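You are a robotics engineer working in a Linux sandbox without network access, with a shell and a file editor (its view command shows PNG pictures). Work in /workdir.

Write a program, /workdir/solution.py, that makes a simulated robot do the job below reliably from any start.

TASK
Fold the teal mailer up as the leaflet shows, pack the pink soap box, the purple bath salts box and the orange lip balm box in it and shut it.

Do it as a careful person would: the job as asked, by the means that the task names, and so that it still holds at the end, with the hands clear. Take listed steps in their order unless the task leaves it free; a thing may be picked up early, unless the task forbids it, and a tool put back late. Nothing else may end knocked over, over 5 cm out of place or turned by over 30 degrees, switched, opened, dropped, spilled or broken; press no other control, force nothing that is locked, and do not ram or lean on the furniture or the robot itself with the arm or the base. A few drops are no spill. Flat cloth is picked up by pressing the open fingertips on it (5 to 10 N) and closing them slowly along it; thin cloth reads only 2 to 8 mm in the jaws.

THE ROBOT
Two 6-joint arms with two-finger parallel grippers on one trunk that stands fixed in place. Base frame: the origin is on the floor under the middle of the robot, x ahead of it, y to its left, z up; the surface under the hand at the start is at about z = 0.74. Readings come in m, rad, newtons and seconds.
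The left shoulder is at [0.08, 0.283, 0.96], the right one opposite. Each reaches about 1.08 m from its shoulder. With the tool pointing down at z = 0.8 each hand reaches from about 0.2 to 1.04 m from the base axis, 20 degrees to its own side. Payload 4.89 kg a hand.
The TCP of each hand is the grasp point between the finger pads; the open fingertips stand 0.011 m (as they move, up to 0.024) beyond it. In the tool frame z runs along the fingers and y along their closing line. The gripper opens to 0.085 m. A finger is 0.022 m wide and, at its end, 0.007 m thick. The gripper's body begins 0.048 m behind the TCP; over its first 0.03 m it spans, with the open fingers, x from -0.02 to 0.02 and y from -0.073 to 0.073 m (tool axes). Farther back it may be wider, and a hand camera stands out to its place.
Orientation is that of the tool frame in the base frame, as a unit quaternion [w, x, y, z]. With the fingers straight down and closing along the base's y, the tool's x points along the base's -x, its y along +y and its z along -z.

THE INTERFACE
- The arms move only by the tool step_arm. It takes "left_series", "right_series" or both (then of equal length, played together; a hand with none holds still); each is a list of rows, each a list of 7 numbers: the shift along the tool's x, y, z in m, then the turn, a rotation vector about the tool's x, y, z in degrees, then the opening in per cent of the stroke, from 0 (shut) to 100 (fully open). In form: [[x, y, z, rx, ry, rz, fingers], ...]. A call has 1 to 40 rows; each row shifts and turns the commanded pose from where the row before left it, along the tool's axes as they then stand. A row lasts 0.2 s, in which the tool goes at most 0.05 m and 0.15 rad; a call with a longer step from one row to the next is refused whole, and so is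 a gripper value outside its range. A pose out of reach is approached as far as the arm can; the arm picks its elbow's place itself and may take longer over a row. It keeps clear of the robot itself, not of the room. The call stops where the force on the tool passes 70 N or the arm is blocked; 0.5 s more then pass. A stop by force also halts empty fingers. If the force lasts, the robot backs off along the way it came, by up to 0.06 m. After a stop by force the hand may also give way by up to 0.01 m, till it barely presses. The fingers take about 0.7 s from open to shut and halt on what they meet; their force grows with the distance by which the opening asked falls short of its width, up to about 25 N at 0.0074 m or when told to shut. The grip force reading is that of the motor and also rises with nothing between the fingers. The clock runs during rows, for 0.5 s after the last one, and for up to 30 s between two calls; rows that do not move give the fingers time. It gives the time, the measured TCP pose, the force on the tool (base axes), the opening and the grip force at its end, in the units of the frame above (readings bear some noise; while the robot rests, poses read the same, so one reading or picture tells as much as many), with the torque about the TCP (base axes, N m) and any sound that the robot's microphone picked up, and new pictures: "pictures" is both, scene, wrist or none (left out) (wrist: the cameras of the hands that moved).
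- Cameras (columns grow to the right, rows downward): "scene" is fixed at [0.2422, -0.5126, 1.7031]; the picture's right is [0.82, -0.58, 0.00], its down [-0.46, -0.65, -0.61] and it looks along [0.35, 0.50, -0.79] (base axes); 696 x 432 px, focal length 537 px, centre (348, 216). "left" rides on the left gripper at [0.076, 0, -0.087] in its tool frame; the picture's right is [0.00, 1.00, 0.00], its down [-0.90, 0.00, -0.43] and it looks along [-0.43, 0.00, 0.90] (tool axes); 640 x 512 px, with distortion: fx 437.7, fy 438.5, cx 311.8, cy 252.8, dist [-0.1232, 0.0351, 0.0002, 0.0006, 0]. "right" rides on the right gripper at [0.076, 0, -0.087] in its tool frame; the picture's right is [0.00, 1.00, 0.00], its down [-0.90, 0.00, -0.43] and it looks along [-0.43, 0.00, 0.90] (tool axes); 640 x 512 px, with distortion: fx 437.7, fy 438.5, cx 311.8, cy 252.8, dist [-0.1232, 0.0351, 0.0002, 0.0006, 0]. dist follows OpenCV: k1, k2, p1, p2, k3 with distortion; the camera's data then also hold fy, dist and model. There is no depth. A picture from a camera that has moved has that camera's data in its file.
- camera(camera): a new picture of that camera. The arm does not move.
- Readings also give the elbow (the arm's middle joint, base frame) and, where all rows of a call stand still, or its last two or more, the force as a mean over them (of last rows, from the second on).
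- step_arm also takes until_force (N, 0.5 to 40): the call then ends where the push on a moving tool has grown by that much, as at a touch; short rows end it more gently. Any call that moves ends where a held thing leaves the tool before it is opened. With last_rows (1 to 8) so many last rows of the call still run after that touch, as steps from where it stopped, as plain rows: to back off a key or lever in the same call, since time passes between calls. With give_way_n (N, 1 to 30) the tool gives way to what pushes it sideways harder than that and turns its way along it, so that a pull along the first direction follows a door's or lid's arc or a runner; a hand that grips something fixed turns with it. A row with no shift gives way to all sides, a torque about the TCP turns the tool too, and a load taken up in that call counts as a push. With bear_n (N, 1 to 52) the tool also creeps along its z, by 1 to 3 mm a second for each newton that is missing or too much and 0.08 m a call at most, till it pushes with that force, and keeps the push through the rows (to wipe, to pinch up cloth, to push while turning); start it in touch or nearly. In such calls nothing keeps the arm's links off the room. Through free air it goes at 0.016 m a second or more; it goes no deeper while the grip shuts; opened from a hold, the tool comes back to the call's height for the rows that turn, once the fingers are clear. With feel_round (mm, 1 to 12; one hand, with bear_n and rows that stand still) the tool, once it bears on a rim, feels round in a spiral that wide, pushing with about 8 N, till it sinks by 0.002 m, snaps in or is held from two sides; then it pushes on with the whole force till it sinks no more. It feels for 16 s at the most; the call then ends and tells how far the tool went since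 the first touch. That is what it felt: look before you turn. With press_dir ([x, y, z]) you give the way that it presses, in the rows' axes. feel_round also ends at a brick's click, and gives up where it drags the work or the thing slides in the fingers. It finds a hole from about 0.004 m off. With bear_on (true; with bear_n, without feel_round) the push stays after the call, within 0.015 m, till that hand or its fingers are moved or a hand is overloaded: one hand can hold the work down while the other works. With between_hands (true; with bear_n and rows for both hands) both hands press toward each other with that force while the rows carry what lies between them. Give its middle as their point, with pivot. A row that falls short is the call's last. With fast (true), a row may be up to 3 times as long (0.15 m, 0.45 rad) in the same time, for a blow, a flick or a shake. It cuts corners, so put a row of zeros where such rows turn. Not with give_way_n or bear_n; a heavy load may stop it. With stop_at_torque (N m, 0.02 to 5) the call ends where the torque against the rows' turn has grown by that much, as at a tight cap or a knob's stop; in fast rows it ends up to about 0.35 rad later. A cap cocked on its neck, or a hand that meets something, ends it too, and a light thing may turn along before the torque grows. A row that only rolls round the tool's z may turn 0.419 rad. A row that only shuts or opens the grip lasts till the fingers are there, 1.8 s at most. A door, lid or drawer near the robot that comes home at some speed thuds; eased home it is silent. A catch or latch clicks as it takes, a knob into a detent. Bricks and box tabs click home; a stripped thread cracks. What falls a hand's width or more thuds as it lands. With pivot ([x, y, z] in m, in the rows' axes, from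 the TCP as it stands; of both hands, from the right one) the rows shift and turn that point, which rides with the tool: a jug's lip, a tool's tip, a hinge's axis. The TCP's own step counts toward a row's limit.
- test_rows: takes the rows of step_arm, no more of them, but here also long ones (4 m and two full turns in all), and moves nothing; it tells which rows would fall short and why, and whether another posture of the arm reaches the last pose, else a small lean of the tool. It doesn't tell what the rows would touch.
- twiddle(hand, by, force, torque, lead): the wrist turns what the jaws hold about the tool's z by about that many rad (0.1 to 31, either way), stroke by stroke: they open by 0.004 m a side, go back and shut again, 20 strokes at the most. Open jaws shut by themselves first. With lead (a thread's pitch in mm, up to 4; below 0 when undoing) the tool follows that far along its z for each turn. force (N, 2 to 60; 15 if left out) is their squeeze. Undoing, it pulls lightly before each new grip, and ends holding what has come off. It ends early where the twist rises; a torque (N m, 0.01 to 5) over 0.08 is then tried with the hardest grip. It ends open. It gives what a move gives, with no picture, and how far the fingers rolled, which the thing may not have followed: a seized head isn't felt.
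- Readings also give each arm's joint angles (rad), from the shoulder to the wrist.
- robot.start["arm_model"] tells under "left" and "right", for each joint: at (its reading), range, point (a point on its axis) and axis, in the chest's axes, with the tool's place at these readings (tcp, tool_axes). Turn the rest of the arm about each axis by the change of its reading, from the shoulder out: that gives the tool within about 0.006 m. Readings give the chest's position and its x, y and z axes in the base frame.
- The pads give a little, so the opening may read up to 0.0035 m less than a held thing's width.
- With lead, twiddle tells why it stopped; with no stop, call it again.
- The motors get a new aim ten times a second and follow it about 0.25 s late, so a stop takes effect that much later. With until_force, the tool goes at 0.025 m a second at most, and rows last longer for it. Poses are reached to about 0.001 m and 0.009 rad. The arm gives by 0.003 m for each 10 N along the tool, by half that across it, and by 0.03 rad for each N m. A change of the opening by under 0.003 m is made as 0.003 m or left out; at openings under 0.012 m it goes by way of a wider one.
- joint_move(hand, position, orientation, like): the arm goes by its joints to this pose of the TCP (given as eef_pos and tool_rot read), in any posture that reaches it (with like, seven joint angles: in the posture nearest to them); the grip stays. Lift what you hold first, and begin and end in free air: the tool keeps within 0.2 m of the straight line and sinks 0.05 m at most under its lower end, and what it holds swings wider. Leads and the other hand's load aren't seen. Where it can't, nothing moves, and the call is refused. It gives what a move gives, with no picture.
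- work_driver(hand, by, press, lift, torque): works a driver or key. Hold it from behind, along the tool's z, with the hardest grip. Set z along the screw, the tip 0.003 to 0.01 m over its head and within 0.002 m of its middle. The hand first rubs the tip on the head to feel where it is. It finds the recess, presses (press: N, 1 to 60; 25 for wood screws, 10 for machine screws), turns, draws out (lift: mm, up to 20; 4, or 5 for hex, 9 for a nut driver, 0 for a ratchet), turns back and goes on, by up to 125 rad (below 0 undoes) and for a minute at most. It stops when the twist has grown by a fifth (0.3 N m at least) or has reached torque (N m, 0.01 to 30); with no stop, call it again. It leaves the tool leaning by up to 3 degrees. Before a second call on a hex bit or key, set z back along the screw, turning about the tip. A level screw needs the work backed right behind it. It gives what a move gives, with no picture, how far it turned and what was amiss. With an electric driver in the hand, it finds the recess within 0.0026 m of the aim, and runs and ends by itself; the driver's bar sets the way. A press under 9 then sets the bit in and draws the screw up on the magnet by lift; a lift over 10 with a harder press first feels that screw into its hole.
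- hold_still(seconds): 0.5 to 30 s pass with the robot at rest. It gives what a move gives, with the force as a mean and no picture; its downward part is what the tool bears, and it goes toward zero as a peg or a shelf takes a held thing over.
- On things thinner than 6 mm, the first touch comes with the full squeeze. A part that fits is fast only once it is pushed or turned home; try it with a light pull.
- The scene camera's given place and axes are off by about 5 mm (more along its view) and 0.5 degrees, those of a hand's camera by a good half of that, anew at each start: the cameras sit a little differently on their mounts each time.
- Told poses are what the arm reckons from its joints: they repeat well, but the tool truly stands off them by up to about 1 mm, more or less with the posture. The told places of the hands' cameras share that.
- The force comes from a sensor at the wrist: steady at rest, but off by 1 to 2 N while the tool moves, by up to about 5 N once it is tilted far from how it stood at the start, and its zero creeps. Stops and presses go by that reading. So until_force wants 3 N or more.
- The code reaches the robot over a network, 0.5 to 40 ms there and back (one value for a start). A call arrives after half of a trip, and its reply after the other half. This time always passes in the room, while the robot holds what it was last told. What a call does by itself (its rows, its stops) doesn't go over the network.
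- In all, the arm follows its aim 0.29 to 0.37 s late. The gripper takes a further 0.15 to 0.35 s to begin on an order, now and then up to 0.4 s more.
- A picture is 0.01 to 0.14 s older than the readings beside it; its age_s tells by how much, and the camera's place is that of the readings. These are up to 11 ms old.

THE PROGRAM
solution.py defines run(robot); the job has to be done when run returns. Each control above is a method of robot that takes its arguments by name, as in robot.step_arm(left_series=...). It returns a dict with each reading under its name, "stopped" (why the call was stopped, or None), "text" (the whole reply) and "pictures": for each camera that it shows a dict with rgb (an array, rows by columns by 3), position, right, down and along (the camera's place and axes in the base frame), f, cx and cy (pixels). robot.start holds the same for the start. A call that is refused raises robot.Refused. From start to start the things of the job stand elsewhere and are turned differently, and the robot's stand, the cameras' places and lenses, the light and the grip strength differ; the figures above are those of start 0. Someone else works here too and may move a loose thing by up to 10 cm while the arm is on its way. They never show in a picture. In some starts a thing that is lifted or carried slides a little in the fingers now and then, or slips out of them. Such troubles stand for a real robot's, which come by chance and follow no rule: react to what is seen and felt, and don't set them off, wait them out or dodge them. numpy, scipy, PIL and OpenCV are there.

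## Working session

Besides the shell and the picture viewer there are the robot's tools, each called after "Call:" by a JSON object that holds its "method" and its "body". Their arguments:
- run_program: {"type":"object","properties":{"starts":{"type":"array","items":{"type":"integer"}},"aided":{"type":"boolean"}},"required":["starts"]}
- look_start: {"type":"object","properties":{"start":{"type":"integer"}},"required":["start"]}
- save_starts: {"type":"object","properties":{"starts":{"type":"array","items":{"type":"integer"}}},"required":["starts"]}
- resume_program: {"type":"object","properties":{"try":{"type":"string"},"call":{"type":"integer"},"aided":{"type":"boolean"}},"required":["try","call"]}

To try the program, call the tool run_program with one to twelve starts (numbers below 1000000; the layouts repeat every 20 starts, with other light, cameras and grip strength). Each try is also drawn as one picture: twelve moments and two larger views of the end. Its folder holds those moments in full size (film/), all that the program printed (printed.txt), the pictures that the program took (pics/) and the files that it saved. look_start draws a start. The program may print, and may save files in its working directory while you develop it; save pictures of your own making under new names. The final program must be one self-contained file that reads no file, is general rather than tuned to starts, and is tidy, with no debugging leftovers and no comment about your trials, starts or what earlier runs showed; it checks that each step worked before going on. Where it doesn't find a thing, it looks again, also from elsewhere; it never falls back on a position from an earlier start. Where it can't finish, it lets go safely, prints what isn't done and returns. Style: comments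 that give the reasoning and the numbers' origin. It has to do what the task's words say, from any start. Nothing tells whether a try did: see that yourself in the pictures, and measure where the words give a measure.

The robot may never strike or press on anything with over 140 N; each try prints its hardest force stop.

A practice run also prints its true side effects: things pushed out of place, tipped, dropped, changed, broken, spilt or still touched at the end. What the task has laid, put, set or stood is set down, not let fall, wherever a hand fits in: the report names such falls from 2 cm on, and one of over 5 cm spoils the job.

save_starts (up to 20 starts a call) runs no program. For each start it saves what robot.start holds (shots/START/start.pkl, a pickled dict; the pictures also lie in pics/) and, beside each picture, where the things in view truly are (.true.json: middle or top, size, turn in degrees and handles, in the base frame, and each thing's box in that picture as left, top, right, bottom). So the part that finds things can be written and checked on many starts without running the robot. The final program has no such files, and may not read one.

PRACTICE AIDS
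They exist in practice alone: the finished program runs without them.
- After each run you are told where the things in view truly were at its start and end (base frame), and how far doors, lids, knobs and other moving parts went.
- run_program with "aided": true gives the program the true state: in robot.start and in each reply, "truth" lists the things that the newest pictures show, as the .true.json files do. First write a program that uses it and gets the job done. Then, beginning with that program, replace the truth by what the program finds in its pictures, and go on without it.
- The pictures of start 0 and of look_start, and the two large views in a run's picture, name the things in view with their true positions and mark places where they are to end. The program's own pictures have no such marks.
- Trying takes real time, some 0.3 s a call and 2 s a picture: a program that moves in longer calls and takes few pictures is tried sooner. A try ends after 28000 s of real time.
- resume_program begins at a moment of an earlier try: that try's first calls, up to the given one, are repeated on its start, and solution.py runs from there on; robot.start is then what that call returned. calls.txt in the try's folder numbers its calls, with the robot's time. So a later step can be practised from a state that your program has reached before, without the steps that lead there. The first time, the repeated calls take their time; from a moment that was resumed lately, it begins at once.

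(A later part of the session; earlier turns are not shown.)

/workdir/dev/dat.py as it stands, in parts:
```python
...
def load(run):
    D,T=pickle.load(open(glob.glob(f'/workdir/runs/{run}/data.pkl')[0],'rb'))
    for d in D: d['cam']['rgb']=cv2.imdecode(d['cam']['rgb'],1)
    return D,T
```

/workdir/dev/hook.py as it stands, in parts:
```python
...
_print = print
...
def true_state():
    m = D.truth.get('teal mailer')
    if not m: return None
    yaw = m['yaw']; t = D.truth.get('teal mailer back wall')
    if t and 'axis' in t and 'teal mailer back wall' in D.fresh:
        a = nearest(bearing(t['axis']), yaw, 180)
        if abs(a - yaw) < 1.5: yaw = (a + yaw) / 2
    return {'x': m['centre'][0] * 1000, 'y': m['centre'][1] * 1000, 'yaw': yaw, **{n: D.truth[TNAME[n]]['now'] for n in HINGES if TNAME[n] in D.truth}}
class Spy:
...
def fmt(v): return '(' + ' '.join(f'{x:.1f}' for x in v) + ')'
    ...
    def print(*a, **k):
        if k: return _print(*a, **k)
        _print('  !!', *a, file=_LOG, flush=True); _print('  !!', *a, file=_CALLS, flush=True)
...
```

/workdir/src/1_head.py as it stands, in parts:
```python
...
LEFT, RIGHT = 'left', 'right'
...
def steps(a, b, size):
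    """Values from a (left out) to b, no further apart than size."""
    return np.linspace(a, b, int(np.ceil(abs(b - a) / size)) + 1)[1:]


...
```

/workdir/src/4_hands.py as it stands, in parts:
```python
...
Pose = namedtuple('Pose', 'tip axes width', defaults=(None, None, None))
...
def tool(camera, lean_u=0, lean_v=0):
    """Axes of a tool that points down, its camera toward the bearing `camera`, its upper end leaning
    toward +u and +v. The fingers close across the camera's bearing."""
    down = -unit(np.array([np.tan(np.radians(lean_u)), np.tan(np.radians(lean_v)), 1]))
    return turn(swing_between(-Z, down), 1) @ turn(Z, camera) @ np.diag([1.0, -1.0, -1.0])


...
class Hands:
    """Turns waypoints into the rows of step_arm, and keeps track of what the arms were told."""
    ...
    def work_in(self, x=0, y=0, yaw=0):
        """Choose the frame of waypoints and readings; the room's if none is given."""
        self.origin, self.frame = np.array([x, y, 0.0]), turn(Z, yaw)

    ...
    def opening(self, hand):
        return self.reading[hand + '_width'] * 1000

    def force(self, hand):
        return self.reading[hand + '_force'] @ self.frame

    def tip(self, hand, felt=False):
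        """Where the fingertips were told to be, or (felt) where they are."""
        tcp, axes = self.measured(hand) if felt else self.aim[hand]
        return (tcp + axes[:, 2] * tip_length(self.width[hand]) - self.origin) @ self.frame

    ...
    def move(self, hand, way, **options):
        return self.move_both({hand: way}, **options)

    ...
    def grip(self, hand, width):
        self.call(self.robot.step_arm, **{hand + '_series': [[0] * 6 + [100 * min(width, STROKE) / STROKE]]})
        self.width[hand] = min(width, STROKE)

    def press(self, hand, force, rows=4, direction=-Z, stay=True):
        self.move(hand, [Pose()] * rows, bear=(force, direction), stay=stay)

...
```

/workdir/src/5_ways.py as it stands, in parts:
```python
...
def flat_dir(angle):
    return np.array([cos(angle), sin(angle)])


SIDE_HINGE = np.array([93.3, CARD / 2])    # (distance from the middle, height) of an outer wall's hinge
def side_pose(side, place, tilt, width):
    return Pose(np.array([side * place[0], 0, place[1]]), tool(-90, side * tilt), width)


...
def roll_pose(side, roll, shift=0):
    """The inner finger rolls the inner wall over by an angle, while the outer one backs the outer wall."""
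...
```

```bash
cd /workdir; grep -n "lock the right" runs/055_start19/moves.txt | head -2; awk '/== lock the right/{c++} c==1' runs/055_start19/moves.txt | cut -c1-230 | head -50; ls runs/040*/; tail -30 runs/040_start19/log.txt | cut -c1-230
```

```text
152:== lock the right wall [153] 309s
245:== lock the right wall [234] 477s
== lock the right wall [153] 309s
[154] 313s hold_floor: L(-50.6 -3.7 69.9) F(-0.2 -0.9 -0.5) w24.0 R(218.9 0.9 168.3) F(0.3 -0.2 -0.6) | M(0 0 0) 
[155] 315s hold: L(-38.5 0.0 9.5) F(-0.2 -0.9 0.4) w24.0 | M(0 0 0) 
[156] 316s hold: L(-38.5 -0.0 5.8) F(-0.1 -7.0 33.3) w24.9 | M(0 0 0) 
[157] 317s hold: L(-38.4 -1.0 5.5) F(2.3 -4.9 34.7) w25.5 | M(0 0 0) 
[158] 319s hold: L(-38.3 -1.6 5.4) F(-0.9 -4.7 34.8) w25.5 | M(0 0 0) 
[159] 320s fold_side: L(-38.3 -1.7 5.4) F(-1.7 -5.1 35.5) w25.5 R(234.1 0.1 80.1) F(-0.1 0.0 0.4) | M(0 0 -0) 
[160] 321s scoop: L(-38.3 -1.8 5.4) F(-1.1 -5.0 34.9) w25.5 R(236.8 1.0 3.4) F(0.6 0.2 0.4) | M(0 0 -0) 
[161] 323s scoop: L(-38.3 -1.8 5.4) F(-0.9 -4.8 34.5) w26.1 R(236.8 0.7 -0.0) F(-0.3 1.6 2.6) | M(0 0 -0) 
[162] 327s scoop: L(-38.3 -1.8 5.4) F(-1.6 -4.7 34.2) w26.1 R(233.2 0.5 -0.0) F(9.1 0.2 3.7) | M(0 0 -0) 
[163] 328s scoop: L(-38.3 -1.8 5.4) F(-1.6 -4.9 34.2) w26.1 R(231.3 0.6 15.9) F(7.3 -0.2 0.3) | M(0 0 -0) Rt=7 Ri=7 
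[164] 330s scoop: L(-38.3 -1.7 5.3) F(-1.4 -4.5 34.5) w26.1 R(221.4 0.6 37.7) F(6.2 0.9 1.7) | M(0 0 -0) Rt=16 Ri=19 
[165] 332s scoop: L(-38.3 -1.7 5.3) F(-1.6 -4.6 34.2) w26.1 R(206.7 0.6 53.2) F(4.3 0.4 1.9) | M(0 0 -0) Ri=38 
[166] 335s scoop: L(-38.3 -1.7 5.3) F(-1.2 -4.4 34.7) w26.1 R(244.6 0.5 5.6) F(-0.1 -0.2 0.5) | M(0 0 -0) Rt=2 Ri=13 
[167] 342s fold_side: L(-40.2 -2.0 5.1) F(-7.5 -5.9 34.0) w25.5 R(97.6 -0.3 108.6) F(2.3 -0.1 0.7) | M(-3 0 0) Ro=75 Rt=11 Ri=26 RBe=83 
[168] 349s fold_side: L(-40.1 -1.9 5.1) F(-7.4 -5.9 34.0) w25.5 R(73.1 -0.1 34.0) F(-2.8 1.1 2.6) w44.1 | M(-3 0 0) Ro=90 Rt=16 Ri=117 RBe=89 RFe=90 
[169] 350s hold_ears: L(-42.3 -4.9 11.5) F(0.1 -0.7 -0.8) w24.0 | M(-2 0 0) stopped in row 3 (left hand): the held thing left the tool; the commanded p
[170] 352s hold_ears: L(-96.9 -0.7 63.7) F(0.1 -0.6 0.6) w56.1 | M(-1 0 0) 
[171] 354s hold_ears: L(-96.9 0.6 62.9) F(0.3 0.2 9.3) w56.7 | M(-1 0 0) F=77 
[172] 373s hold_ears: L(-97.9 -1.0 54.5) F(-1.2 -0.6 8.8) w20.4 | M(-1 0 0) Ro=87 Rt=14 
[173] 375s hold_ears: L(-97.4 0.1 48.2) F(0.6 -2.4 22.9) w21.3 | M(-1 0 0) 
[174] 379s fold_side: L(-97.6 0.5 45.2) F(-1.6 -0.8 24.1) w22.5 R(89.4 -0.3 24.9) F(-3.7 1.5 -0.3) w9.6 | M(0 0 0) LBe=79 Ro=90 Rt=55 Ri=124 
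[175] 380s press_home: L(-97.5 0.5 45.2) F(-1.3 -0.8 24.0) w22.5 R(90.3 -0.8 22.4) F(-2.0 -0.6 -0.5) w15.6 | M(0 0 0) Ri=121 
[176] 381s press_home: L(-97.4 0.4 45.2) F(-0.9 -0.8 24.0) w22.5 R(88.3 9.4 24.1) F(-2.5 -0.8 0.5) w15.6 | M(0 0 0) Rt=50 Ri=124 
[177] 383s press_home: L(-97.4 0.5 45.2) F(-1.5 -0.8 24.0) w22.5 R(89.1 9.5 24.0) F(1.9 0.3 -0.7) w9.9 | M(0 0 0) Rt=55 
[178] 384s press_home: L(-104.4 -5.6 104.2) F(0.1 -0.1 0.5) w19.5 | M(-2 1 -0) F=91 B=91 LFe=80 Rt=58 Ri=121 stopped in row 5 (left hand): the held thing left the tool; the commanded p
[179] 385s press_home: L(-169.4 -41.3 180.1) F(-0.0 -0.4 0.7) w19.5 | M(-2 1 -0) lid=-2 
[180] 388s press_home: R(87.8 9.7 13.7) F(4.3 -3.4 49.3) w9.6 | M(-2 1 -0) Rt=70 Ri=110 
[181] 391s press_home: R(87.7 9.5 13.4) F(4.3 -2.5 50.3) w9.6 | M(-2 1 -0) 
[182] 393s press_home: R(87.7 9.6 13.3) F(4.8 -2.1 52.9) w9.6 | M(-2 1 -0) 
[183] 396s press_home: R(87.6 9.6 13.2) F(4.8 -1.7 53.0) w9.6 | M(-3 1 -0) 
[184] 397s press_home: R(88.1 6.9 14.1) F(-1.0 5.1 11.6) w9.3 | M(-2 -1 -0) tilt1 
[185] 398s fold_side: R(88.3 7.0 14.9) F(0.1 0.4 2.6) w29.7 | M(-2 -1 -1) F=82 B=82 Rt=64 Ri=106 
[186] 399s fold_side: R(92.0 -15.0 79.6) F(-0.2 0.2 -0.9) w29.7 | M(15 -27 -3) tilt21 Ro=89 Rt=51 Ri=103 
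[187] 402s withdraw: L(-169.0 -41.3 265.4) F(0.1 -0.3 -0.4) w19.5 R(93.3 -15.7 265.6) F(0.3 0.2 -1.4) w29.7 | M(-0 -57 -0) tilt76 F=80 Ro=51 Rt=37 Ri=74 RBe=79 RFe=83 
[188] 404s pictures: L(398.7 160.6 314.4) F(-0.5 0.0 0.4) R(397.8 17.3 315.1) F(-0.1 -0.3 -0.3) |  
  look 15 (resume 188) 0.2s (454.4 92.5 -89.6) err(61.4 3.5 -0.6) F=80 Ro=51 Rt=37 Ri=74
== bring the mailer into reach [190] 404s
  drag (393.0 89.0 -89.0) -> (450.0 85.0 -90.0)
[191] 407s step_aside: R(419.8 -309.9 296.8) F(1.0 0.5 -0.5) |  
[192] 409s drag: L(391.1 90.0 104.9) F(-6.1 0.2 28.2) w73.5 |  F=92 B=76 RFe=88 
[193] 410s drag: L(388.8 91.2 110.2) F(-2.0 -0.4 3.1) w72.3 |  Ro=49 stopped in row 3 (left hand): the force on the tool passed its limit at 109
  !! bring the mailer into reach: stopped in row 3 (left hand): the force on the tool passed its limit at 109 N (the readings are from after the stop); the commanded pose is now the measured one
[194] 412s withdraw: L(389.9 90.5 111.6) F(-0.8 0.3 1.3) |  F=85 B=74 RFe=83 
[195] 414s withdraw: L(387.0 87.9 263.3) F(-0.6 -0.1 0.4) |  F=81 
[196] 417s pictures: L(362.6 156.9 324.0) F(-0.5 -0.4 0.3) R(363.0 22.2 312.9) F(0.1 -1.0 -0.4) |  
  look 16 (resume 196) LOST 0.2s (393.0 89.0 -89.0) err(-5.0 12.0 -2.0)
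== bring the mailer into reach [198] 417s
  drag (398.0 77.0 -87.0) -> (450.0 85.0 -90.0)
[199] 420s step_aside: R(421.1 -310.4 298.2) F(-0.1 -0.2 -0.2) |  
calls.txt
film
film.png
log.txt
pics
printed.txt
solution.py
left-the-tool 2 stopped in row 1 (left hand): the held t
[3] away: 330s L(-29.5 -4.0 90.1) F(0.0 -1.6 -1.4) w39.9 R(90.4 10.3 14.5) F(8.2 -1.0 49.9) w9.6 | M(0 0 1) y-0 F=91 B=87 lid=-5 Ro=90 Rt=70 Ri=110 LFe=77 RFe=90 LBe=75
[4] down: 333s R(89.8 10.2 12.3) F(7.6 0.2 52.8) w9.6 | M(0 0 2) y1 Rt=88 Ri=93 heard: click, click
['heard: click, click']
[5] down: 336s R(89.6 10.2 12.0) F(7.5 0.1 53.3) w9.6 | M(-0 -1 2) y1 Rt=90 Ri=90
[]
[6] down: 339s R(89.5 10.1 11.8) F(5.0 0.2 50.7) w9.6 | M(-0 -1 2) y1 Rt=92 Ri=89
[]
[8] more: 340s R(89.5 10.1 11.8) F(5.4 -0.1 55.3) w9.6 | M(-0 -1 2) y1 RBe=90
[]
[9] more: 341s R(89.2 10.1 11.7) F(6.1 -0.1 60.2) w9.6 | M(-0 -1 2) y1 Rt=94 Ri=87
[]
[10] more: 342s R(89.2 10.1 11.6) F(6.3 -0.3 65.1) w9.6 | M(-0 -1 2) y1 
[]
{'name': 'teal mailer right inner wall', 'centre': [0.461, -0.012, 0.774], 'handles': [[0.461, -0.012, 0.75]], 'moves': 'turns', 'axis': [-1.0, -0.08, 0.0], 'pivot': [0.461, -0.012, 0.806], 'now': 86.1, 'shut_open': [90.0, 0.0]}
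{'name': 'teal mailer right wall top', 'centre': [0.461, -0.015, 0.806], 'moves': 'turns', 'axis': [-1.0, -0.08, 0.0], 'pivot': [0.462, -0.019, 0.806], 'now': 94.4, 'shut_open': [90.0, 0.0]}
{'name': 'teal mailer right outer wall', 'centre': [0.462, -0.019, 0.774], 'moves': 'turns', 'axis': [-1.0, -0.08, 0.0], 'pivot': [0.462, -0.019, 0.741], 'now': 90.0, 'shut_open': [90.0, 0.0]}
```

```bash
cd /workdir; awk '/== fold the back/{c++} c==1' runs/055_start3/moves.txt | cut -c1-200 | head -22; echo ....; awk '/== lock the right/{c++} c==1' runs/055_start3/moves.txt | cut -c1-230 | head -36
```

```text
== fold the back wall up [78] 152s
[79] 156s fold_back: L(-151.9 299.9 241.0) F(-0.0 0.1 -0.3) R(59.5 21.1 276.3) F(0.0 -0.6 0.2) | M(0 0 -0) 
[80] 158s fold_back: R(-0.8 160.5 100.0) F(1.0 -0.1 0.3) | M(0 0 -0) 
[81] 159s hold: R(-0.8 161.1 9.9) F(0.4 0.5 0.3) | M(0 0 -0) 
[82] 161s hold: R(-1.2 161.2 6.1) F(7.6 -3.3 33.7) | M(0 0 -0) 
[83] 162s hold: R(-1.3 161.2 6.2) F(2.0 -3.0 33.6) | M(0 0 -0) 
[84] 165s fold_back: L(-0.0 300.9 61.2) F(0.2 0.2 -0.1) R(-1.1 161.2 6.2) F(2.1 -2.9 33.1) | M(0 0 -0) 
[85] 166s scoop: L(-0.3 300.6 3.6) F(-0.2 0.1 0.6) R(-1.1 161.2 6.2) F(2.4 -2.9 33.1) | M(0 0 -0) 
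[86] 168s scoop: L(-0.3 300.6 -0.1) F(-0.6 0.3 4.9) R(-1.1 161.2 6.2) F(2.2 -2.9 33.4) | M(0 0 -0) 
[87] 170s scoop: L(-0.5 295.3 -0.1) F(1.8 12.0 3.5) R(-1.1 161.2 6.2) F(2.5 -3.3 33.3) | M(0 0 -0) 
[88] 174s scoop: L(0.1 280.2 36.4) F(0.3 0.6 0.1) R(-1.2 161.2 6.1) F(2.4 -2.7 33.3) | M(0 0 -0) flap=12 
[89] 176s scoop: L(-0.5 304.9 4.8) F(0.3 0.4 0.1) R(-1.1 161.2 6.1) F(2.5 -3.3 33.3) | M(0 0 -0) 
[90] 177s fold_back: R(1.5 157.7 38.7) F(0.6 0.4 -0.1) | M(1 -2 -0) 
[91] 179s fold_back: R(-0.0 20.5 60.6) F(0.3 0.2 -0.2) | M(1 -2 -0) 
[92] 180s hold: R(-0.5 20.5 6.8) F(0.4 -0.1 0.2) | M(1 -2 -0) 
[93] 181s hold: R(-1.0 20.6 2.4) F(5.0 -6.9 32.4) | M(1 -2 -0) 
[94] 183s hold: R(-0.8 20.7 2.4) F(1.4 -2.1 33.6) | M(1 -2 -0) 
[95] 184s hold: R(-0.8 20.7 2.4) F(1.7 -2.7 35.6) | M(1 -2 -0) 
[96] 186s get_under: L(-0.6 259.1 8.4) F(-1.1 -0.9 -1.0) w50.4 R(-0.8 20.7 2.4) F(1.6 -2.9 35.3) | M(1 -2 -0) 
[97] 193s fold_back: L(-0.5 212.5 123.0) F(-1.0 -1.4 -0.9) w50.4 R(-0.8 20.7 2.4) F(1.6 -2.8 35.8) | M(1 -2 -0) B=19 lid=16 flap=17 
[98] 194s fold_back: R(2.1 17.6 76.9) F(0.0 -0.5 0.0) | M(4 -10 0) tilt2 B=17 lid=13 flap=16 
[99] 197s fold_back: R(179.8 0.6 90.8) F(0.6 -1.1 -0.9) | M(4 -12 0) tilt2 
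....
== lock the right wall [169] 345s
[170] 350s hold_floor: L(-50.1 -4.4 70.5) F(0.9 0.3 1.1) w24.0 R(218.8 1.3 169.2) F(0.2 -0.7 1.0) | M(0 0 0) 
[171] 351s hold: L(-38.4 -1.0 10.4) F(0.6 0.9 1.3) w24.0 | M(0 0 0) 
[172] 353s hold: L(-38.5 -0.7 5.3) F(-1.4 -3.9 31.9) w25.5 | M(0 0 0) 
[173] 355s hold: L(-38.6 -1.1 5.3) F(1.6 -4.5 35.0) w25.3 | M(0 0 0) 
[174] 356s hold: L(-38.6 -1.6 5.4) F(-1.4 -3.2 34.4) w25.5 | M(0 0 0) 
[175] 357s fold_side: L(-38.5 -1.8 5.3) F(-1.4 -4.1 34.5) w26.0 R(234.0 0.7 80.1) F(0.3 -0.2 0.5) | M(0 0 0) 
[176] 359s scoop: L(-38.5 -1.8 5.3) F(-1.3 -4.1 34.4) w26.0 R(236.2 1.5 3.3) F(0.0 0.1 0.5) | M(0 0 0) 
[177] 360s scoop: L(-38.5 -1.8 5.3) F(-1.3 -4.2 34.6) w26.0 R(236.1 1.1 0.1) F(-0.1 -0.1 0.8) | M(0 0 0) 
[178] 364s scoop: L(-38.5 -1.8 5.3) F(-1.8 -4.1 34.1) w26.0 R(233.5 1.7 0.1) F(8.7 0.6 3.1) | M(0 0 0) 
[179] 366s scoop: L(-38.5 -1.8 5.3) F(-1.5 -4.0 33.9) w26.0 R(231.8 1.8 17.3) F(6.1 2.0 0.5) | M(0 0 0) Rt=7 Ri=7 
[180] 368s scoop: L(-38.5 -1.8 5.3) F(-1.7 -3.9 34.4) w26.0 R(221.5 1.9 38.6) F(6.6 1.1 1.8) | M(0 0 0) Rt=19 Ri=16 
[181] 370s scoop: L(-38.6 -1.8 5.3) F(-1.8 -4.3 34.2) w26.0 R(207.3 1.1 53.6) F(3.9 1.0 1.9) | M(0 0 0) Rt=24 Ri=30 
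[182] 372s scoop: L(-38.6 -1.7 5.2) F(-1.5 -3.9 34.3) w26.0 R(244.8 0.7 5.9) F(-0.1 -0.3 0.7) | M(0 0 0) Rt=6 Ri=9 
[183] 379s fold_side: L(-40.0 -2.2 5.0) F(-6.8 -4.8 34.0) w26.0 R(97.3 -1.0 108.2) F(1.8 -1.3 0.0) | M(-2 1 0) B=63 Ro=76 Rt=16 Ri=20 RBe=82 RFe=83 
[184] 386s fold_side: L(-39.9 -2.1 5.0) F(-7.7 -5.1 35.0) w26.0 R(74.0 -0.3 33.8) F(-0.3 -1.1 2.3) w44.4 | M(-2 1 0) Ro=89 Rt=33 Ri=101 RBe=89 RFe=89 
[185] 386s hold_ears: L(-42.1 -4.3 22.4) F(0.4 0.6 1.6) w23.1 | M(-1 1 0) Ri=100 stopped in row 3 (left hand): the held thing left the tool; the commanded p
[186] 389s hold_ears: L(-97.5 -0.0 64.2) F(-0.2 0.3 0.1) w56.3 | M(-1 0 0) Rt=36 Ri=97 
[187] 390s hold_ears: L(-97.3 0.8 63.1) F(-0.7 0.2 8.5) w57.6 | M(-1 0 0) F=75 
[188] 396s hold_ears: L(-97.3 -0.8 55.1) F(-0.3 1.0 8.2) w21.1 | M(0 0 0) F=92 LBe=72 Rt=38 Ri=96 
[189] 398s hold_ears: L(-97.3 -0.8 38.4) F(-0.1 0.9 6.0) w24.0 | M(0 0 0) 
[190] 402s fold_side: L(-95.1 0.0 33.4) F(6.0 1.3 24.5) w25.3 R(82.0 0.1 32.6) F(-22.2 -2.6 14.3) w34.1 | M(4 1 0) LFe=80 Rt=34 Ri=112 
[191] 403s press_home: L(-95.5 0.1 33.3) F(3.2 0.8 24.8) w25.5 R(81.1 0.0 32.0) F(0.2 0.1 2.9) w34.8 | M(4 -0 0) 
[192] 405s press_home: L(-95.1 0.5 33.4) F(5.8 3.5 24.3) w25.3 R(83.2 4.5 35.8) F(-10.2 -14.7 26.8) w33.2 | M(4 3 0) 
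[193] 406s press_home: L(-95.1 0.5 33.4) F(5.8 3.3 23.7) w25.3 R(83.3 4.6 35.8) F(-10.4 -14.6 26.8) w33.2 | M(4 3 0) 
[194] 408s press_home: L(-169.9 -41.3 166.9) F(0.3 -0.1 -0.1) w20.5 R(85.5 8.8 36.0) F(-2.6 -4.0 26.7) w32.8 | M(7 6 2) F=82 LFe=76 Rt=36 
[195] 410s press_home: R(86.3 9.4 30.1) F(0.1 -5.2 46.1) w31.7 | M(7 6 2) Rt=39 
[196] 413s press_home: R(86.1 10.2 24.2) F(4.2 -2.4 47.8) w31.7 | M(7 6 2) Rt=41 Ri=114 
[197] 416s press_home: R(86.4 10.2 22.3) F(5.1 -2.3 50.5) w31.2 | M(7 6 2) B=65 Ro=90 
[198] 418s press_home: R(86.3 10.3 21.9) F(4.8 -2.9 51.7) w31.2 | M(7 6 2) RFe=91 
[199] 419s press_home: R(87.6 5.8 22.3) F(-0.9 2.1 7.4) w31.9 | M(9 4 0) 
[200] 422s fold_side: R(85.9 5.7 25.1) F(-1.3 0.1 5.0) w37.6 | M(10 3 0) Rt=38 Ri=111 
[201] 423s fold_side: R(93.2 -15.6 80.7) F(1.1 0.4 -1.0) w41.1 | M(23 -18 0) tilt8 Rt=34 
[202] 424s withdraw: R(93.2 -15.6 80.7) F(0.9 0.5 -0.4) w56.8 | M(7 -20 1) F=80 Ro=50 Rt=25 Ri=68 RBe=74 RFe=82 
[203] 426s withdraw: L(-170.6 -40.7 265.6) F(0.4 0.3 -0.9) w20.5 R(94.3 -18.6 265.1) F(0.5 0.5 -0.1) w56.8 | M(7 -20 1) 
[204] 429s pictures: L(405.1 104.9 316.4) F(0.9 -0.4 0.4) R(403.1 -40.7 319.5) F(-0.7 -0.8 0.0) |  
```

```bash
cd /workdir; grep -l "" runs/0[0-3]*/log.txt | wc -l; grep -hE "F=1[4-6][0-9]|B=1[4-6][0-9]|front wall.{0,3}1[4-6][0-9]" runs/0[0-3]*/log.txt | cut -c1-220 | head -24; echo; awk '/== fold the back/{c++} c==1' runs/055_start3/moves.txt | cut -c1-200 | sed -n 23,33p; awk '/== fold the back/{c++} c==1' runs/055_start19/moves.txt | cut -c1-200 | sed -n 18,33p; grep -E "fold_front" runs/055_start3/moves.txt | cut -c1-200
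```

```text
36
[7] push160: 92s R(30.3 -19.8 29.7) F(1.8 -10.4 9.8) | M[0.446, 0.231, 0.741] y-86 t0 F=144 LFe=-18 RFe=-18
[9] push170: 99s R(30.9 -17.1 25.9) F(4.1 -13.4 16.3) | M[0.446, 0.231, 0.741] y-86 t0 F=150 LFe=-34 RFe=-34
[11] push180: 107s R(30.9 -13.1 18.5) F(2.7 -7.5 18.2) | M[0.446, 0.231, 0.741] y-86 t0 F=160 LFe=-74 RFe=-74

[100] 199s hold: R(179.4 0.2 10.2) F(0.8 -1.4 0.0) | M(4 -12 0) tilt2 
[101] 200s hold: R(179.4 -0.8 4.4) F(-1.3 -9.1 31.6) | M(4 -12 0) B=18 
[102] 202s hold: R(179.3 -1.6 4.4) F(-1.8 -6.5 35.9) | M(4 -12 0) 
[103] 203s hold: R(179.0 -2.2 4.5) F(1.2 -3.7 35.5) | M(4 -12 0) 
[104] 211s fold_back: L(1.1 -149.9 106.0) F(-0.2 0.4 1.1) w50.4 R(178.9 -2.2 4.4) F(0.9 -3.7 34.9) | M(4 -12 0) lid=32 flap=19 
[105] 216s fold_back: R(178.9 -2.2 4.4) F(1.1 -3.8 35.0) | M(4 -12 0) 
[106] 220s fold_back: L(-1.6 101.0 264.9) F(-0.7 -0.7 -1.1) w50.4 R(178.9 -2.2 4.4) F(1.1 -3.8 35.1) | M(4 -12 0) B=67 lid=16 flap=14 
[107] 221s withdraw: R(181.5 -3.8 27.8) F(0.9 -1.6 -0.3) | M(5 -13 -0) stopped in row 3 (right hand): the held thing left the tool; the commanded 
[108] 223s withdraw: R(180.6 -3.0 265.0) F(0.6 -1.4 -0.8) | M(5 -13 -0) 
[109] 226s pictures: L(393.2 196.1 318.2) F(0.6 -0.3 0.5) R(392.3 50.8 329.2) F(-0.5 -1.0 -0.5) |  
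  look 12 (resume 109) 0.2s (438.1 120.6 -94.5) err(4.1 -0.4 -1.2) B=66 lid=16 flap=14
[90] 167s hold: R(0.1 20.0 2.4) F(1.5 -0.7 33.9) | M(1 -2 0) 
[91] 169s get_under: L(0.5 257.7 8.6) F(-1.6 0.7 -0.1) w50.1 R(0.2 20.0 2.4) F(1.6 -0.4 34.2) | M(1 -2 0) 
[92] 176s fold_back: L(1.3 211.2 122.4) F(-1.0 -0.1 -1.3) w50.1 R(0.1 20.0 2.4) F(1.3 -1.0 34.2) | M(1 -2 0) B=28 lid=4 flap=19 
[93] 177s fold_back: R(2.5 17.4 75.4) F(0.1 -0.1 -1.5) | M(3 -10 0) tilt2 B=24 
[94] 180s fold_back: R(180.4 0.6 89.4) F(-0.3 -0.6 -0.3) | M(3 -12 0) tilt2 
[95] 182s hold: R(180.6 0.8 9.3) F(0.6 -0.2 -0.3) | M(3 -12 0) tilt2 
[96] 183s hold: R(180.3 -0.9 4.3) F(1.7 -7.9 34.1) | M(3 -12 0) B=26 
[97] 185s hold: R(180.2 -1.4 4.2) F(0.9 -3.2 36.2) | M(3 -12 0) 
[98] 186s hold: R(180.1 -1.3 4.2) F(-2.4 -3.4 36.0) | M(3 -12 0) 
[99] 194s fold_back: L(1.4 -149.6 107.4) F(0.7 1.0 2.0) w50.1 R(180.1 -1.4 4.1) F(-1.9 -3.8 35.6) | M(3 -12 0) lid=14 
[100] 199s fold_back: R(180.1 -1.4 4.1) F(-2.0 -4.3 35.9) | M(3 -12 0) RBe=-3 
[101] 203s fold_back: L(-0.4 100.6 264.7) F(-0.9 -0.1 -1.0) w50.1 R(180.1 -1.4 4.1) F(-2.0 -4.2 35.6) | M(3 -12 0) B=76 lid=1 flap=16 RBe=-1 
[102] 204s withdraw: R(182.4 -3.2 19.6) F(-0.0 -0.3 -0.2) | M(4 -13 0) stopped in row 3 (right hand): the held thing left the tool; the commanded 
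[103] 206s withdraw: R(180.9 -1.1 265.0) F(0.6 0.2 -0.4) | M(4 -13 0) 
[104] 209s pictures: L(398.2 186.3 319.1) F(-0.7 -0.1 0.3) R(397.0 39.9 328.8) F(-0.3 -0.1 -0.9) |  
  look 11 (resume 104) 0.2s (438.6 110.4 -88.7) err(0.6 -0.6 0.2) B=76 flap=16
[61] 110s fold_front: L(-20.8 -134.3 111.0) F(0.3 -0.2 0.3) R(-0.3 19.8 68.7) F(-0.8 -0.3 0.0) | M(0 0 -0) 
[72] 137s fold_front: L(-22.6 -11.5 43.3) F(3.1 -3.1 6.4) w23.1 R(-0.4 20.3 6.8) F(1.2 0.8 34.8) | M(0 0 -0) F=138 LFe=-6 RFe=-6 
[73] 141s fold_front: L(-22.6 -11.1 42.9) F(2.6 -2.7 6.0) w23.1 R(-0.4 20.3 6.8) F(1.4 0.8 34.9) | M(0 0 -0) 
[74] 144s fold_front: L(-22.1 -79.3 100.8) F(0.7 1.5 1.1) w38.7 R(-0.4 20.3 6.8) F(2.2 1.1 34.6) | M(0 0 -0) F=80 LFe=-1 RFe=-1 
```

```bash
cd /workdir
awk '/== lock the right/{c++} c==2' runs/055_start3/moves.txt | cut -c1-210 | head -14; grep -n "look" runs/055_start3/log.txt | tail -9 | cut -c1-170; cat dev/L
```

```text
== lock the right wall [206] 429s
[207] 432s hold_floor: L(-48.8 -4.1 69.6) F(0.9 1.2 1.6) w24.0 R(219.2 0.9 168.7) F(0.1 -0.6 0.3) | M(0 0 0) 
[208] 434s hold: L(-36.7 0.4 9.8) F(0.7 0.7 1.3) w24.0 | M(0 0 0) 
[209] 435s hold: L(-37.0 0.2 5.5) F(-0.6 -5.5 32.8) w26.0 | M(0 0 0) 
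[210] 437s hold: L(-36.6 -0.7 5.2) F(-0.4 -3.3 35.6) w26.0 | M(0 0 0) 
[211] 438s hold: L(-36.6 -0.9 5.2) F(1.3 -3.4 35.7) w26.0 | M(0 0 0) 
[212] 442s fold_side: L(-36.6 -1.0 5.1) F(1.6 -3.6 35.4) w26.0 R(70.7 0.4 58.6) F(2.3 -3.1 3.9) w60.7 | M(0 0 0) Ro=62 Rt=32 Ri=82 RBe=107 
[213] 445s fold_side: L(-36.6 -1.0 5.1) F(2.3 -3.6 35.2) w26.4 R(73.5 1.9 41.5) F(-1.6 -1.6 9.2) w54.8 | M(0 0 0) Ro=66 RBe=114 
[214] 446s hold_ears: L(-38.9 -3.0 11.7) F(1.0 0.4 0.2) w23.1 | M(0 0 0) RBe=111 stopped in row 3 (left hand): the held thing left the tool; the commanded p
[215] 448s hold_ears: L(-97.8 0.3 63.3) F(0.2 0.2 0.6) w56.1 R(73.8 2.2 39.7) F(1.4 -2.6 5.7) w52.4 | M(0 0 0) Ro=64 
[216] 450s hold_ears: L(-97.8 1.6 61.2) F(-1.5 1.5 9.4) w58.1 R(73.6 2.2 39.8) F(0.6 -2.3 5.8) w51.9 | M(0 0 0) F=85 RFe=85 
[217] 460s hold_ears: L(-96.9 -0.8 55.7) F(-1.2 -1.3 15.1) w19.1 R(74.0 2.2 39.8) F(2.8 -1.8 6.7) w50.8 | M(0 0 0) Rt=34 RBe=85 RFe=89 
[218] 462s hold_ears: L(-97.0 -0.1 46.0) F(-1.4 -1.5 16.0) w22.9 R(73.8 2.2 39.9) F(2.4 -2.0 6.8) w50.4 | M(0 0 0) RBe=88 
[219] 469s fold_side: L(-96.7 -0.4 44.1) F(-2.7 -1.9 23.8) w23.5 R(88.5 1.5 29.2) F(-2.5 3.2 7.6) w53.2 | M(0 0 0) Ro=54 Rt=32 Ri=88 
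42:  look 20 (resume 274) 0.2s (469.9 108.8 -88.7) err(22.9 3.8 1.3) LBe=69 Rt=18 Ri=66 RBe=59 RFe=65
45:  look 21 (resume 284) 0.2s (501.9 28.1 -149.1) err(47.9 -6.9 -62.1)
47:  look 22 (resume 302) 0.2s (452.9 34.5 -100.1) err(22.9 -5.5 6.9) Ri=54 RBe=94 RFe=92
50:  look 23 (resume 313) 0.2s (584.7 -5.4 -32.2) err(141.7 -31.4 69.8)
53:  look 24 (resume 323) 0.2s (575.8 -7.7 -35.1) err(132.8 -32.7 66.9)
56:  look 25 (resume 333) 0.2s (576.1 -7.5 -35.4) err(132.1 -33.5 66.6)
59:  look 26 (resume 343) 0.2s (586.7 -8.6 -34.0) err(142.7 -32.6 68.0)
62:  look 27 (resume 353) 0.2s (464.0 20.4 -95.8) err(19.0 -3.6 6.2)
65:  look 28 (resume 363) 0.2s (463.8 19.6 -95.7) err(18.8 -3.4 6.3)
#!/bin/bash
cat $(ls -d /workdir/runs/* | tail -1)/log.txt
```

```bash
cd /workdir; cat dev/chk.py | head -80; sed -n 1,200p dev/mock.py | head -120
```

```text
import sys; sys.path.insert(0,'/workdir/dev')
import os; os.chdir('/tmp')
exec(open('/workdir/dev/base2.py').read()); exec(open('/workdir/dev/st.py').read())
import model as m
def H(p,R,w): return (np.array(p,float)+R[:,2]*(24.2-tipz(w)*1000),R,w)
def gap(a,b):
    a=H(*a);b=H(*b); d=m.dist_boxes(m.grip_points(*a),*b); k=min(d,key=lambda k:d[k].min()); d2=m.dist_boxes(m.grip_points(*b),*a); k2=min(d2,key=lambda k:d2[k].min())
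    return round(float(min(d[k].min(),d2[k2].min())),1),k2,k
def clr(A,h,lim=8): return m.clearance(A,*H(*h),lim)
QS={'left':None,'right':None}
def ik(h,wp,O=(0.44,0.15)):
    p,R,w=wp; M=rot(Z,-90); Rb=M@R; tcp=np.array([*O,0.74])+M@np.array(p,float)/1000-Rb[:,2]*tipz(w)
    q,e=m.arm_ik(h,tcp,Rb,QS[h]); 
    if e<1e-3: QS[h]=q
    return q,e
def room(h,q):
    P=m.cap_pts(m.arm_caps(h,q)); return dict(ymax=round(max(p[1]+r for p,r in P),3),ymin=round(min(p[1]-r for p,r in P),3),zmin=round(min(p[2]-r for p,r in P)-.74,3))
def show(items,name='m'):
    ims=[np.vstack([m.render(A,[H(*h) for h in hs],view=v,size=330,scale=0.75) for v in ((-35,25),(0,0),(0,90))]) for A,hs in items]
    cv2.imwrite(f'/workdir/view/{name}.png',np.hstack(ims))
"""Kinematic stand-in for the robot: checks row limits, reach and room."""
import sys,os,pickle,json,glob,copy,numpy as np
sys.path.insert(0,'/workdir/dev')
import model as m
from scipy.spatial.transform import Rotation as Rot
class Refused(Exception): pass
class Mock:
    Refused=Refused
    def __init__(s,n):
        s.k=n; s.said=set(); s.start=pickle.load(open(f'/workdir/shots/{n}/start.pkl','rb')); T={}
        for f in glob.glob(f'/workdir/shots/{n}/pics/*.true.json'):
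            for t in json.load(open(f))['things']: T[t['name']]=t
        s.start['truth']=list(T.values()); s.r=copy.deepcopy(s.start); s.n=0; s.lim={}; s.tag=''
        s.P={h:(np.array(s.r[h+'_eef_pos']),Rot.from_quat(np.roll(s.r[h+'_tool_rot'],-1)).as_matrix()) for h in('left','right')}
    def say(s,what,*a):
        if (what,s.tag) not in s.said and len(s.said)<4: s.said.add((what,s.tag)); print(' ',what,s.n,s.tag,*a)
    def step_arm(s,**kw):
        s.n+=1; s.r=dict(s.r,stopped=None,text='',pictures={}); N=None; Q={h:[(s.r[h+'_joint angles'],*s.P[h],s.r[h+'_width']*1000)] for h in s.P}
        for h in s.P:
            rows=kw.get(h+'_series')
            if rows is None: continue
            assert 1<=len(rows)<=40 and N in(None,len(rows)); N=len(rows); json.dumps(rows)
            p,R=s.P[h]; q=s.r[h+'_joint angles']
            for r in rows:
                assert np.linalg.norm(r[:3])<=.0501 and np.linalg.norm(np.radians(r[3:6]))<=(.419 if r[3]==r[4]==0 else .1501) and 0<=r[6]<=100,r
                p=p+R@r[:3]; R=R@Rot.from_rotvec(r[3:6],degrees=True).as_matrix()
                q,e=m.arm_ik(h,p,R,q)
                if e>2e-3: s.say('REACH',h,p.round(3),round(e,3)); break
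                Q[h].append((q,p,R,r[6]*.85))
                C=m.cap_pts(m.arm_caps(h,q)); y=max(a[1]+b for a,b in C)
                if y>s.lim.get('y',(0,))[0]: s.lim['y']=(round(y,3),s.n,s.tag)
                rg=m.AM[h]['range']
                if any(not rg[i][0]<=q[i]<=rg[i][1] for i in(0,1,3,4,5,6)): s.say('RANGE',h,np.round(q,2)); break
            Q[h]=Q[h][1:] or Q[h]; s.P[h]=p,R; s.r.update({h+'_eef_pos':p,h+'_tool_rot':np.roll(Rot.from_matrix(R).as_quat(),1),h+'_width':rows[-1][6]*.00085+(.0027 if len(rows)==1 and round(rows[0][6]*.85) in(43,27,67,63) else 0),h+'_joint angles':q})
        for k in range(N):
            qs=[Q[h][min(k,len(Q[h])-1)] for h in s.P]
            if k%2 and k<N-1: continue
            g=m.arms_gap(qs[0][0],qs[1][0])
            if g<.012: s.say('ARMS','',round(g,3))
            if np.linalg.norm(qs[0][1]-qs[1][1])<.25:
                H=[((p+R[:,2]*.0242)*1000,R,w) for q,p,R,w in qs]; g=min(m.hands_gap(*H),m.hands_gap(*H[::-1]))
                if g<8: s.say('HANDS','',round(g,1))
        s.r['time_s']+=.2*N+.5; return s.r
    def mock_table(s,Table):
        import cv2
        T={t['name']:t for t in s.start['truth']}; n=s.k
        e={3:.2,5:.2,15:.3,4:.35,18:.4,6:.5,9:.5,11:.5,7:.3,8:.2,12:.3,17:.2,19:.3,14:.45,16:.4}.get(n,.3)*1000; wall=650 if n in(6,11,1,12,14,16,2,10) else 590
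        class Fake(Table):
            def __init__(t,*a):
                t.front,t.wall=e,wall; X,Y=np.meshgrid(t.X,t.Y,indexing='ij')
                free=(Y<wall)&(X<e+700)&~((X>e+80)&(X<e+330)&(Y<wall-900))&~((X>e+480)&(Y<-130))
                t.room=5*cv2.distanceTransform(np.uint8(free),cv2.DIST_L2,5)
        s.wall=wall; return Fake
    def hold_still(s,seconds): s.r=dict(s.r,time_s=s.r['time_s']+seconds); return s.r
    def camera(s,camera): return dict(pictures={camera:s.start['pictures'][camera]},truth=s.r['truth'],text='')
if __name__=='__main__':
    import runpy; import tempfile; os.chdir(tempfile.mkdtemp())
    for n in [a for a in sys.argv[1:] if a!='-v']:
        r=Mock(int(n)); runpy.run_path('/workdir/solution.py')['run'](r); print(n,'ok',r.n,round(r.r['time_s']),r.wall,r.lim); [print(l,end='') for l in open('log.txt') if '-v' in sys.argv or '!!' in l and 'is folded' not in l or 'Error' in l or 'File' in l]
```

```bash
cd /workdir; cat > dev/x_lock.py <<'E'

def run(robot):
    SPY=Spy(robot); hands=Hands(SPY); hands.work_in(*POSE); hands.width={LEFT:20,RIGHT:44}
    hand,side,holder=RIGHT,1,LEFT
    hands.width[RIGHT]=roll_pose(1,133).width
    def st(tag):
        T=true_state(); o,t,i=(T['right '+n] for n in('outer wall','wall top','inner wall'))
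        p=SIDE_HINGE+65*flat_dir(o)+6.9*flat_dir(o+t)+66.3*flat_dir(o+t+i)
        m=(np.array([T['x'],T['y'],0])-hands.origin)@hands.frame
        _print(f"{tag}: o{o} t{t} i{i} tab{fmt(p)} F{T['front wall']:.0f} B{T['back wall']:.0f} tip{fmt(hands.tip(hand,True))} f{fmt(hands.force(hand))} w{hands.opening(hand):.1f} g{hands.reading['right_grasp_force']} M{fmt(m[:2])} {T['yaw']-POSE[2]:.1f} {'CLICK' if hands.clicked else ''}")
    try: experiment(hands,hand,side,holder,st)
    except Exception: _print(traceback.format_exc())
E
python - <<'E'
import pickle
d=pickle.load(open('/workdir/runs/055_start19/014_job.pkl','rb')); s=d[3]['state']; print(s['x'],s['y'],s['yaw'])
open('/workdir/dev/x_lock.py','a').write(f"POSE=({s['x']},{s['y']},{s['yaw']})\n")
E
cat > dev/e1.py <<'E'
def experiment(hands,hand,side,holder,st):
    st('start')
    hands.move(hand,[roll_pose(side,a) for a in steps(133,172,5)]+[side_pose(side,(88,23),0,15),Pose()]); st('w15')
    hands.move(hand,[Pose(np.array([88*side,10,24]),tool(-90,0,-32))]); st('lean')
    hands.press(hand,30,rows=8); st('p30')
    hands.press(hand,45,rows=6); st('p45')
    for w in (12,6,14,6):
        hands.grip(hand,w); st(f'grip{w}')
        hands.press(hand,48,rows=5); st('  p48')
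        if hands.clicked: break
E
cat dev/x_lock.py dev/e1.py > /tmp/x.py; dev/mk override extra=/tmp/x.py; sed -n '172,175p' runs/055_start19/calls.txt | cut -c1-150
```

```text
450.0 90.0 -88.64082099917226
172 373.4 s step_arm
173 374.8 s step_arm
174 378.8 s step_arm
175 380.0 s step_arm
```

Call:
{"method": "resume_program", "body": {"try": "055_start19", "call": 173, "aided": true}}

```text
start 19: the program ran to its end; ended at 375 s after 0 calls; force stops 0; side effects: gift left back ear is still touched; gift right side is still touched; gift right inner is still touched; gift left front ear is still touched; gift left dust is still touched; picture: runs/056_start19/film.png
truly, at the start (base frame, m): teal mailer middle [0.442, 0.231, 0.741], turned -87.0 degrees; pink soap box middle [0.66, 0.445, 0.75], turned 78.0 degrees; teal mailer inside top [0.446, 0.232, 0.743], turned -87.0 degrees; purple bath salts box middle [0.641, 0.035, 0.749], turned -85.0 degrees; orange lip balm box middle [0.652, -0.165, 0.749], turned -42.0 degrees; teal mailer left lid wing middle [0.613, 0.347, 0.741], turned to 0.0 degrees (shut 90.0, open 0.0); teal mailer left back ear middle [0.523, 0.351, 0.741], turned to 0.0 degrees (shut 90.0, open 0.0); teal mailer right lid wing middle [0.625, 0.136, 0.741], turned to 0.0 degrees (shut 90.0, open 0.0); teal mailer right inner wall middle [0.454, 0.034, 0.741], turned to 0.0 degrees (shut 90.0, open 0.0); teal mailer right back ear middle [0.536, 0.121, 0.741], turned to 0.0 degrees (shut 90.0, open 0.0); teal mailer right wall top middle [0.452, 0.07, 0.741], turned to 0.0 degrees (shut 90.0, open 0.0); teal mailer left wall top middle [0.433, 0.393, 0.741], turned to 0.0 degrees (shut 90.0, open 0.0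); teal mailer left inner wall middle [0.431, 0.428, 0.741], turned to 0.0 degrees (shut 90.0, open 0.0); teal mailer left outer wall middle [0.435, 0.357, 0.741], turned to -0.0 degrees (shut 90.0, open 0.0); teal mailer lid middle [0.619, 0.241, 0.741], turned to -0.0 degrees (shut 90.0, open 0.0); mailer leaflet middle [0.877, -0.288, 0.873], turned -89.0 degrees
truly, at the end (base frame, m): teal mailer middle [0.45, 0.091, 0.742], turned -88.0 degrees; pink soap box middle [0.66, 0.445, 0.75], turned 78.0 degrees; teal mailer inside top [0.454, 0.091, 0.743], turned -88.0 degrees; purple bath salts box middle [0.82, 0.04, 0.749], turned -85.0 degrees; teal mailer right inner wall middle [0.452, 0.02, 0.793], turned to 118.2 degrees (shut 90.0, open 0.0); teal mailer right wall top middle [0.453, -0.006, 0.81], turned to 13.8 degrees (shut 90.0, open 0.0); teal mailer right outer wall middle [0.453, -0.004, 0.774], turned to 86.7 degrees (shut 90.0, open 0.0); teal mailer right front ear middle [0.422, 0.0, 0.772], turned to 89.4 degrees (shut 90.0, open 0.0); teal mailer right back ear middle [0.483, 0.002, 0.772], turned to 89.4 degrees (shut 90.0, open 0.0); teal mailer left front ear middle [0.416, 0.183, 0.772], turned to 82.1 degrees (shut 90.0, open 0.0); teal mailer left back ear middle [0.478, 0.186, 0.772], turned to 79.5 degrees (shut 90.0, open 0.0); teal mailer left outer wall middle [0.446, 0.217, 0.742], turned to 0.0 degrees (shut 90.0, open 0.0); teal mailer left lid wing middle [0.505, 0.199, 0.861], turned to -0.5 degrees (shut 90.0, open 0.0); teal mailer right lid wing middle [0.512, -0.013, 0.861], turned to -0.2 degrees (shut 90.0, open 0.0); teal mailer left wall top middle [0.445, 0.253, 0.742], turned to -0.0 degrees (shut 90.0, open 0.0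); teal mailer front wall middle [0.394, 0.089, 0.774], turned to 91.6 degrees (shut 90.0, open 0.0)
truly, parts that move: teal mailer left lid wing turns from 90 (shut) to 0 (open) degrees: 0 at the start, -0.5 to 0.1 on the way, -0.5 at the end; teal mailer left back ear turns from 90 (shut) to 0 (open) degrees: 0 at the start, -1.2 to 140.4 on the way, 79.5 at the end; teal mailer right lid wing turns from 90 (shut) to 0 (open) degrees: 0 at the start, -0.2 to 0.1 on the way, -0.2 at the end; teal mailer right inner wall turns from 90 (shut) to 0 (open) degrees: 0 at the start, 0 to 118.2 on the way, 118.2 at the end; teal mailer right back ear turns from 90 (shut) to 0 (open) degrees: 0 at the start, -3.3 to 139.3 on the way, 89.4 at the end; teal mailer right wall top turns from 90 (shut) to 0 (open) degrees: 0 at the start, -0.4 to 16.4 on the way, 13.8 at the end; teal mailer left wall top turns from 90 (shut) to 0 (open) degrees: 0 at the start, 0 to 0 on the way, -0 at the end; teal mailer left inner wall turns from 90 (shut) to 0 (open) degrees: 0 at the start, 0 to 0 on the way, -0 at the end
Traceback (most recent call last):
  File "solution.py", line 1533, in run
    try: experiment(hands,hand,side,holder,st)
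         ~~~~~~~~~~^^^^^^^^^^^^^^^^^^^^^^^^^^^
  File "solution.py", line 1537, in experiment
    st('start')
    ~~^^^^^^^^^
  File "solution.py", line 1532, in st
    _print(f"{tag}: o{o} t{t} i{i} tab{fmt(p)} F{T['front wall']:.0f} B{T['back wall']:.0f} tip{fmt(hands.tip(hand,True))} f{fmt(hands.force(hand))} w{hands.opening(hand):.1f} g{hands.reading['right_grasp_force']} M{fmt(m[:2])} {T['yaw']-POSE[2]:.1f} {'CLICK' if hands.clicked else ''}")
                                                 ~^^^^^^^^^^^^^^
KeyError: 'front wall'
```

```bash
cd /workdir; sed -i "s/T\['front wall'\]:.0f/T.get('front wall',0):.0f/; s/T\['back wall'\]:.0f/T.get('back wall',0):.0f/" dev/x_lock.py; cat dev/x_lock.py dev/e1.py > /tmp/x.py; dev/mk override extra=/tmp/x.py
```

```text
(no output)
```

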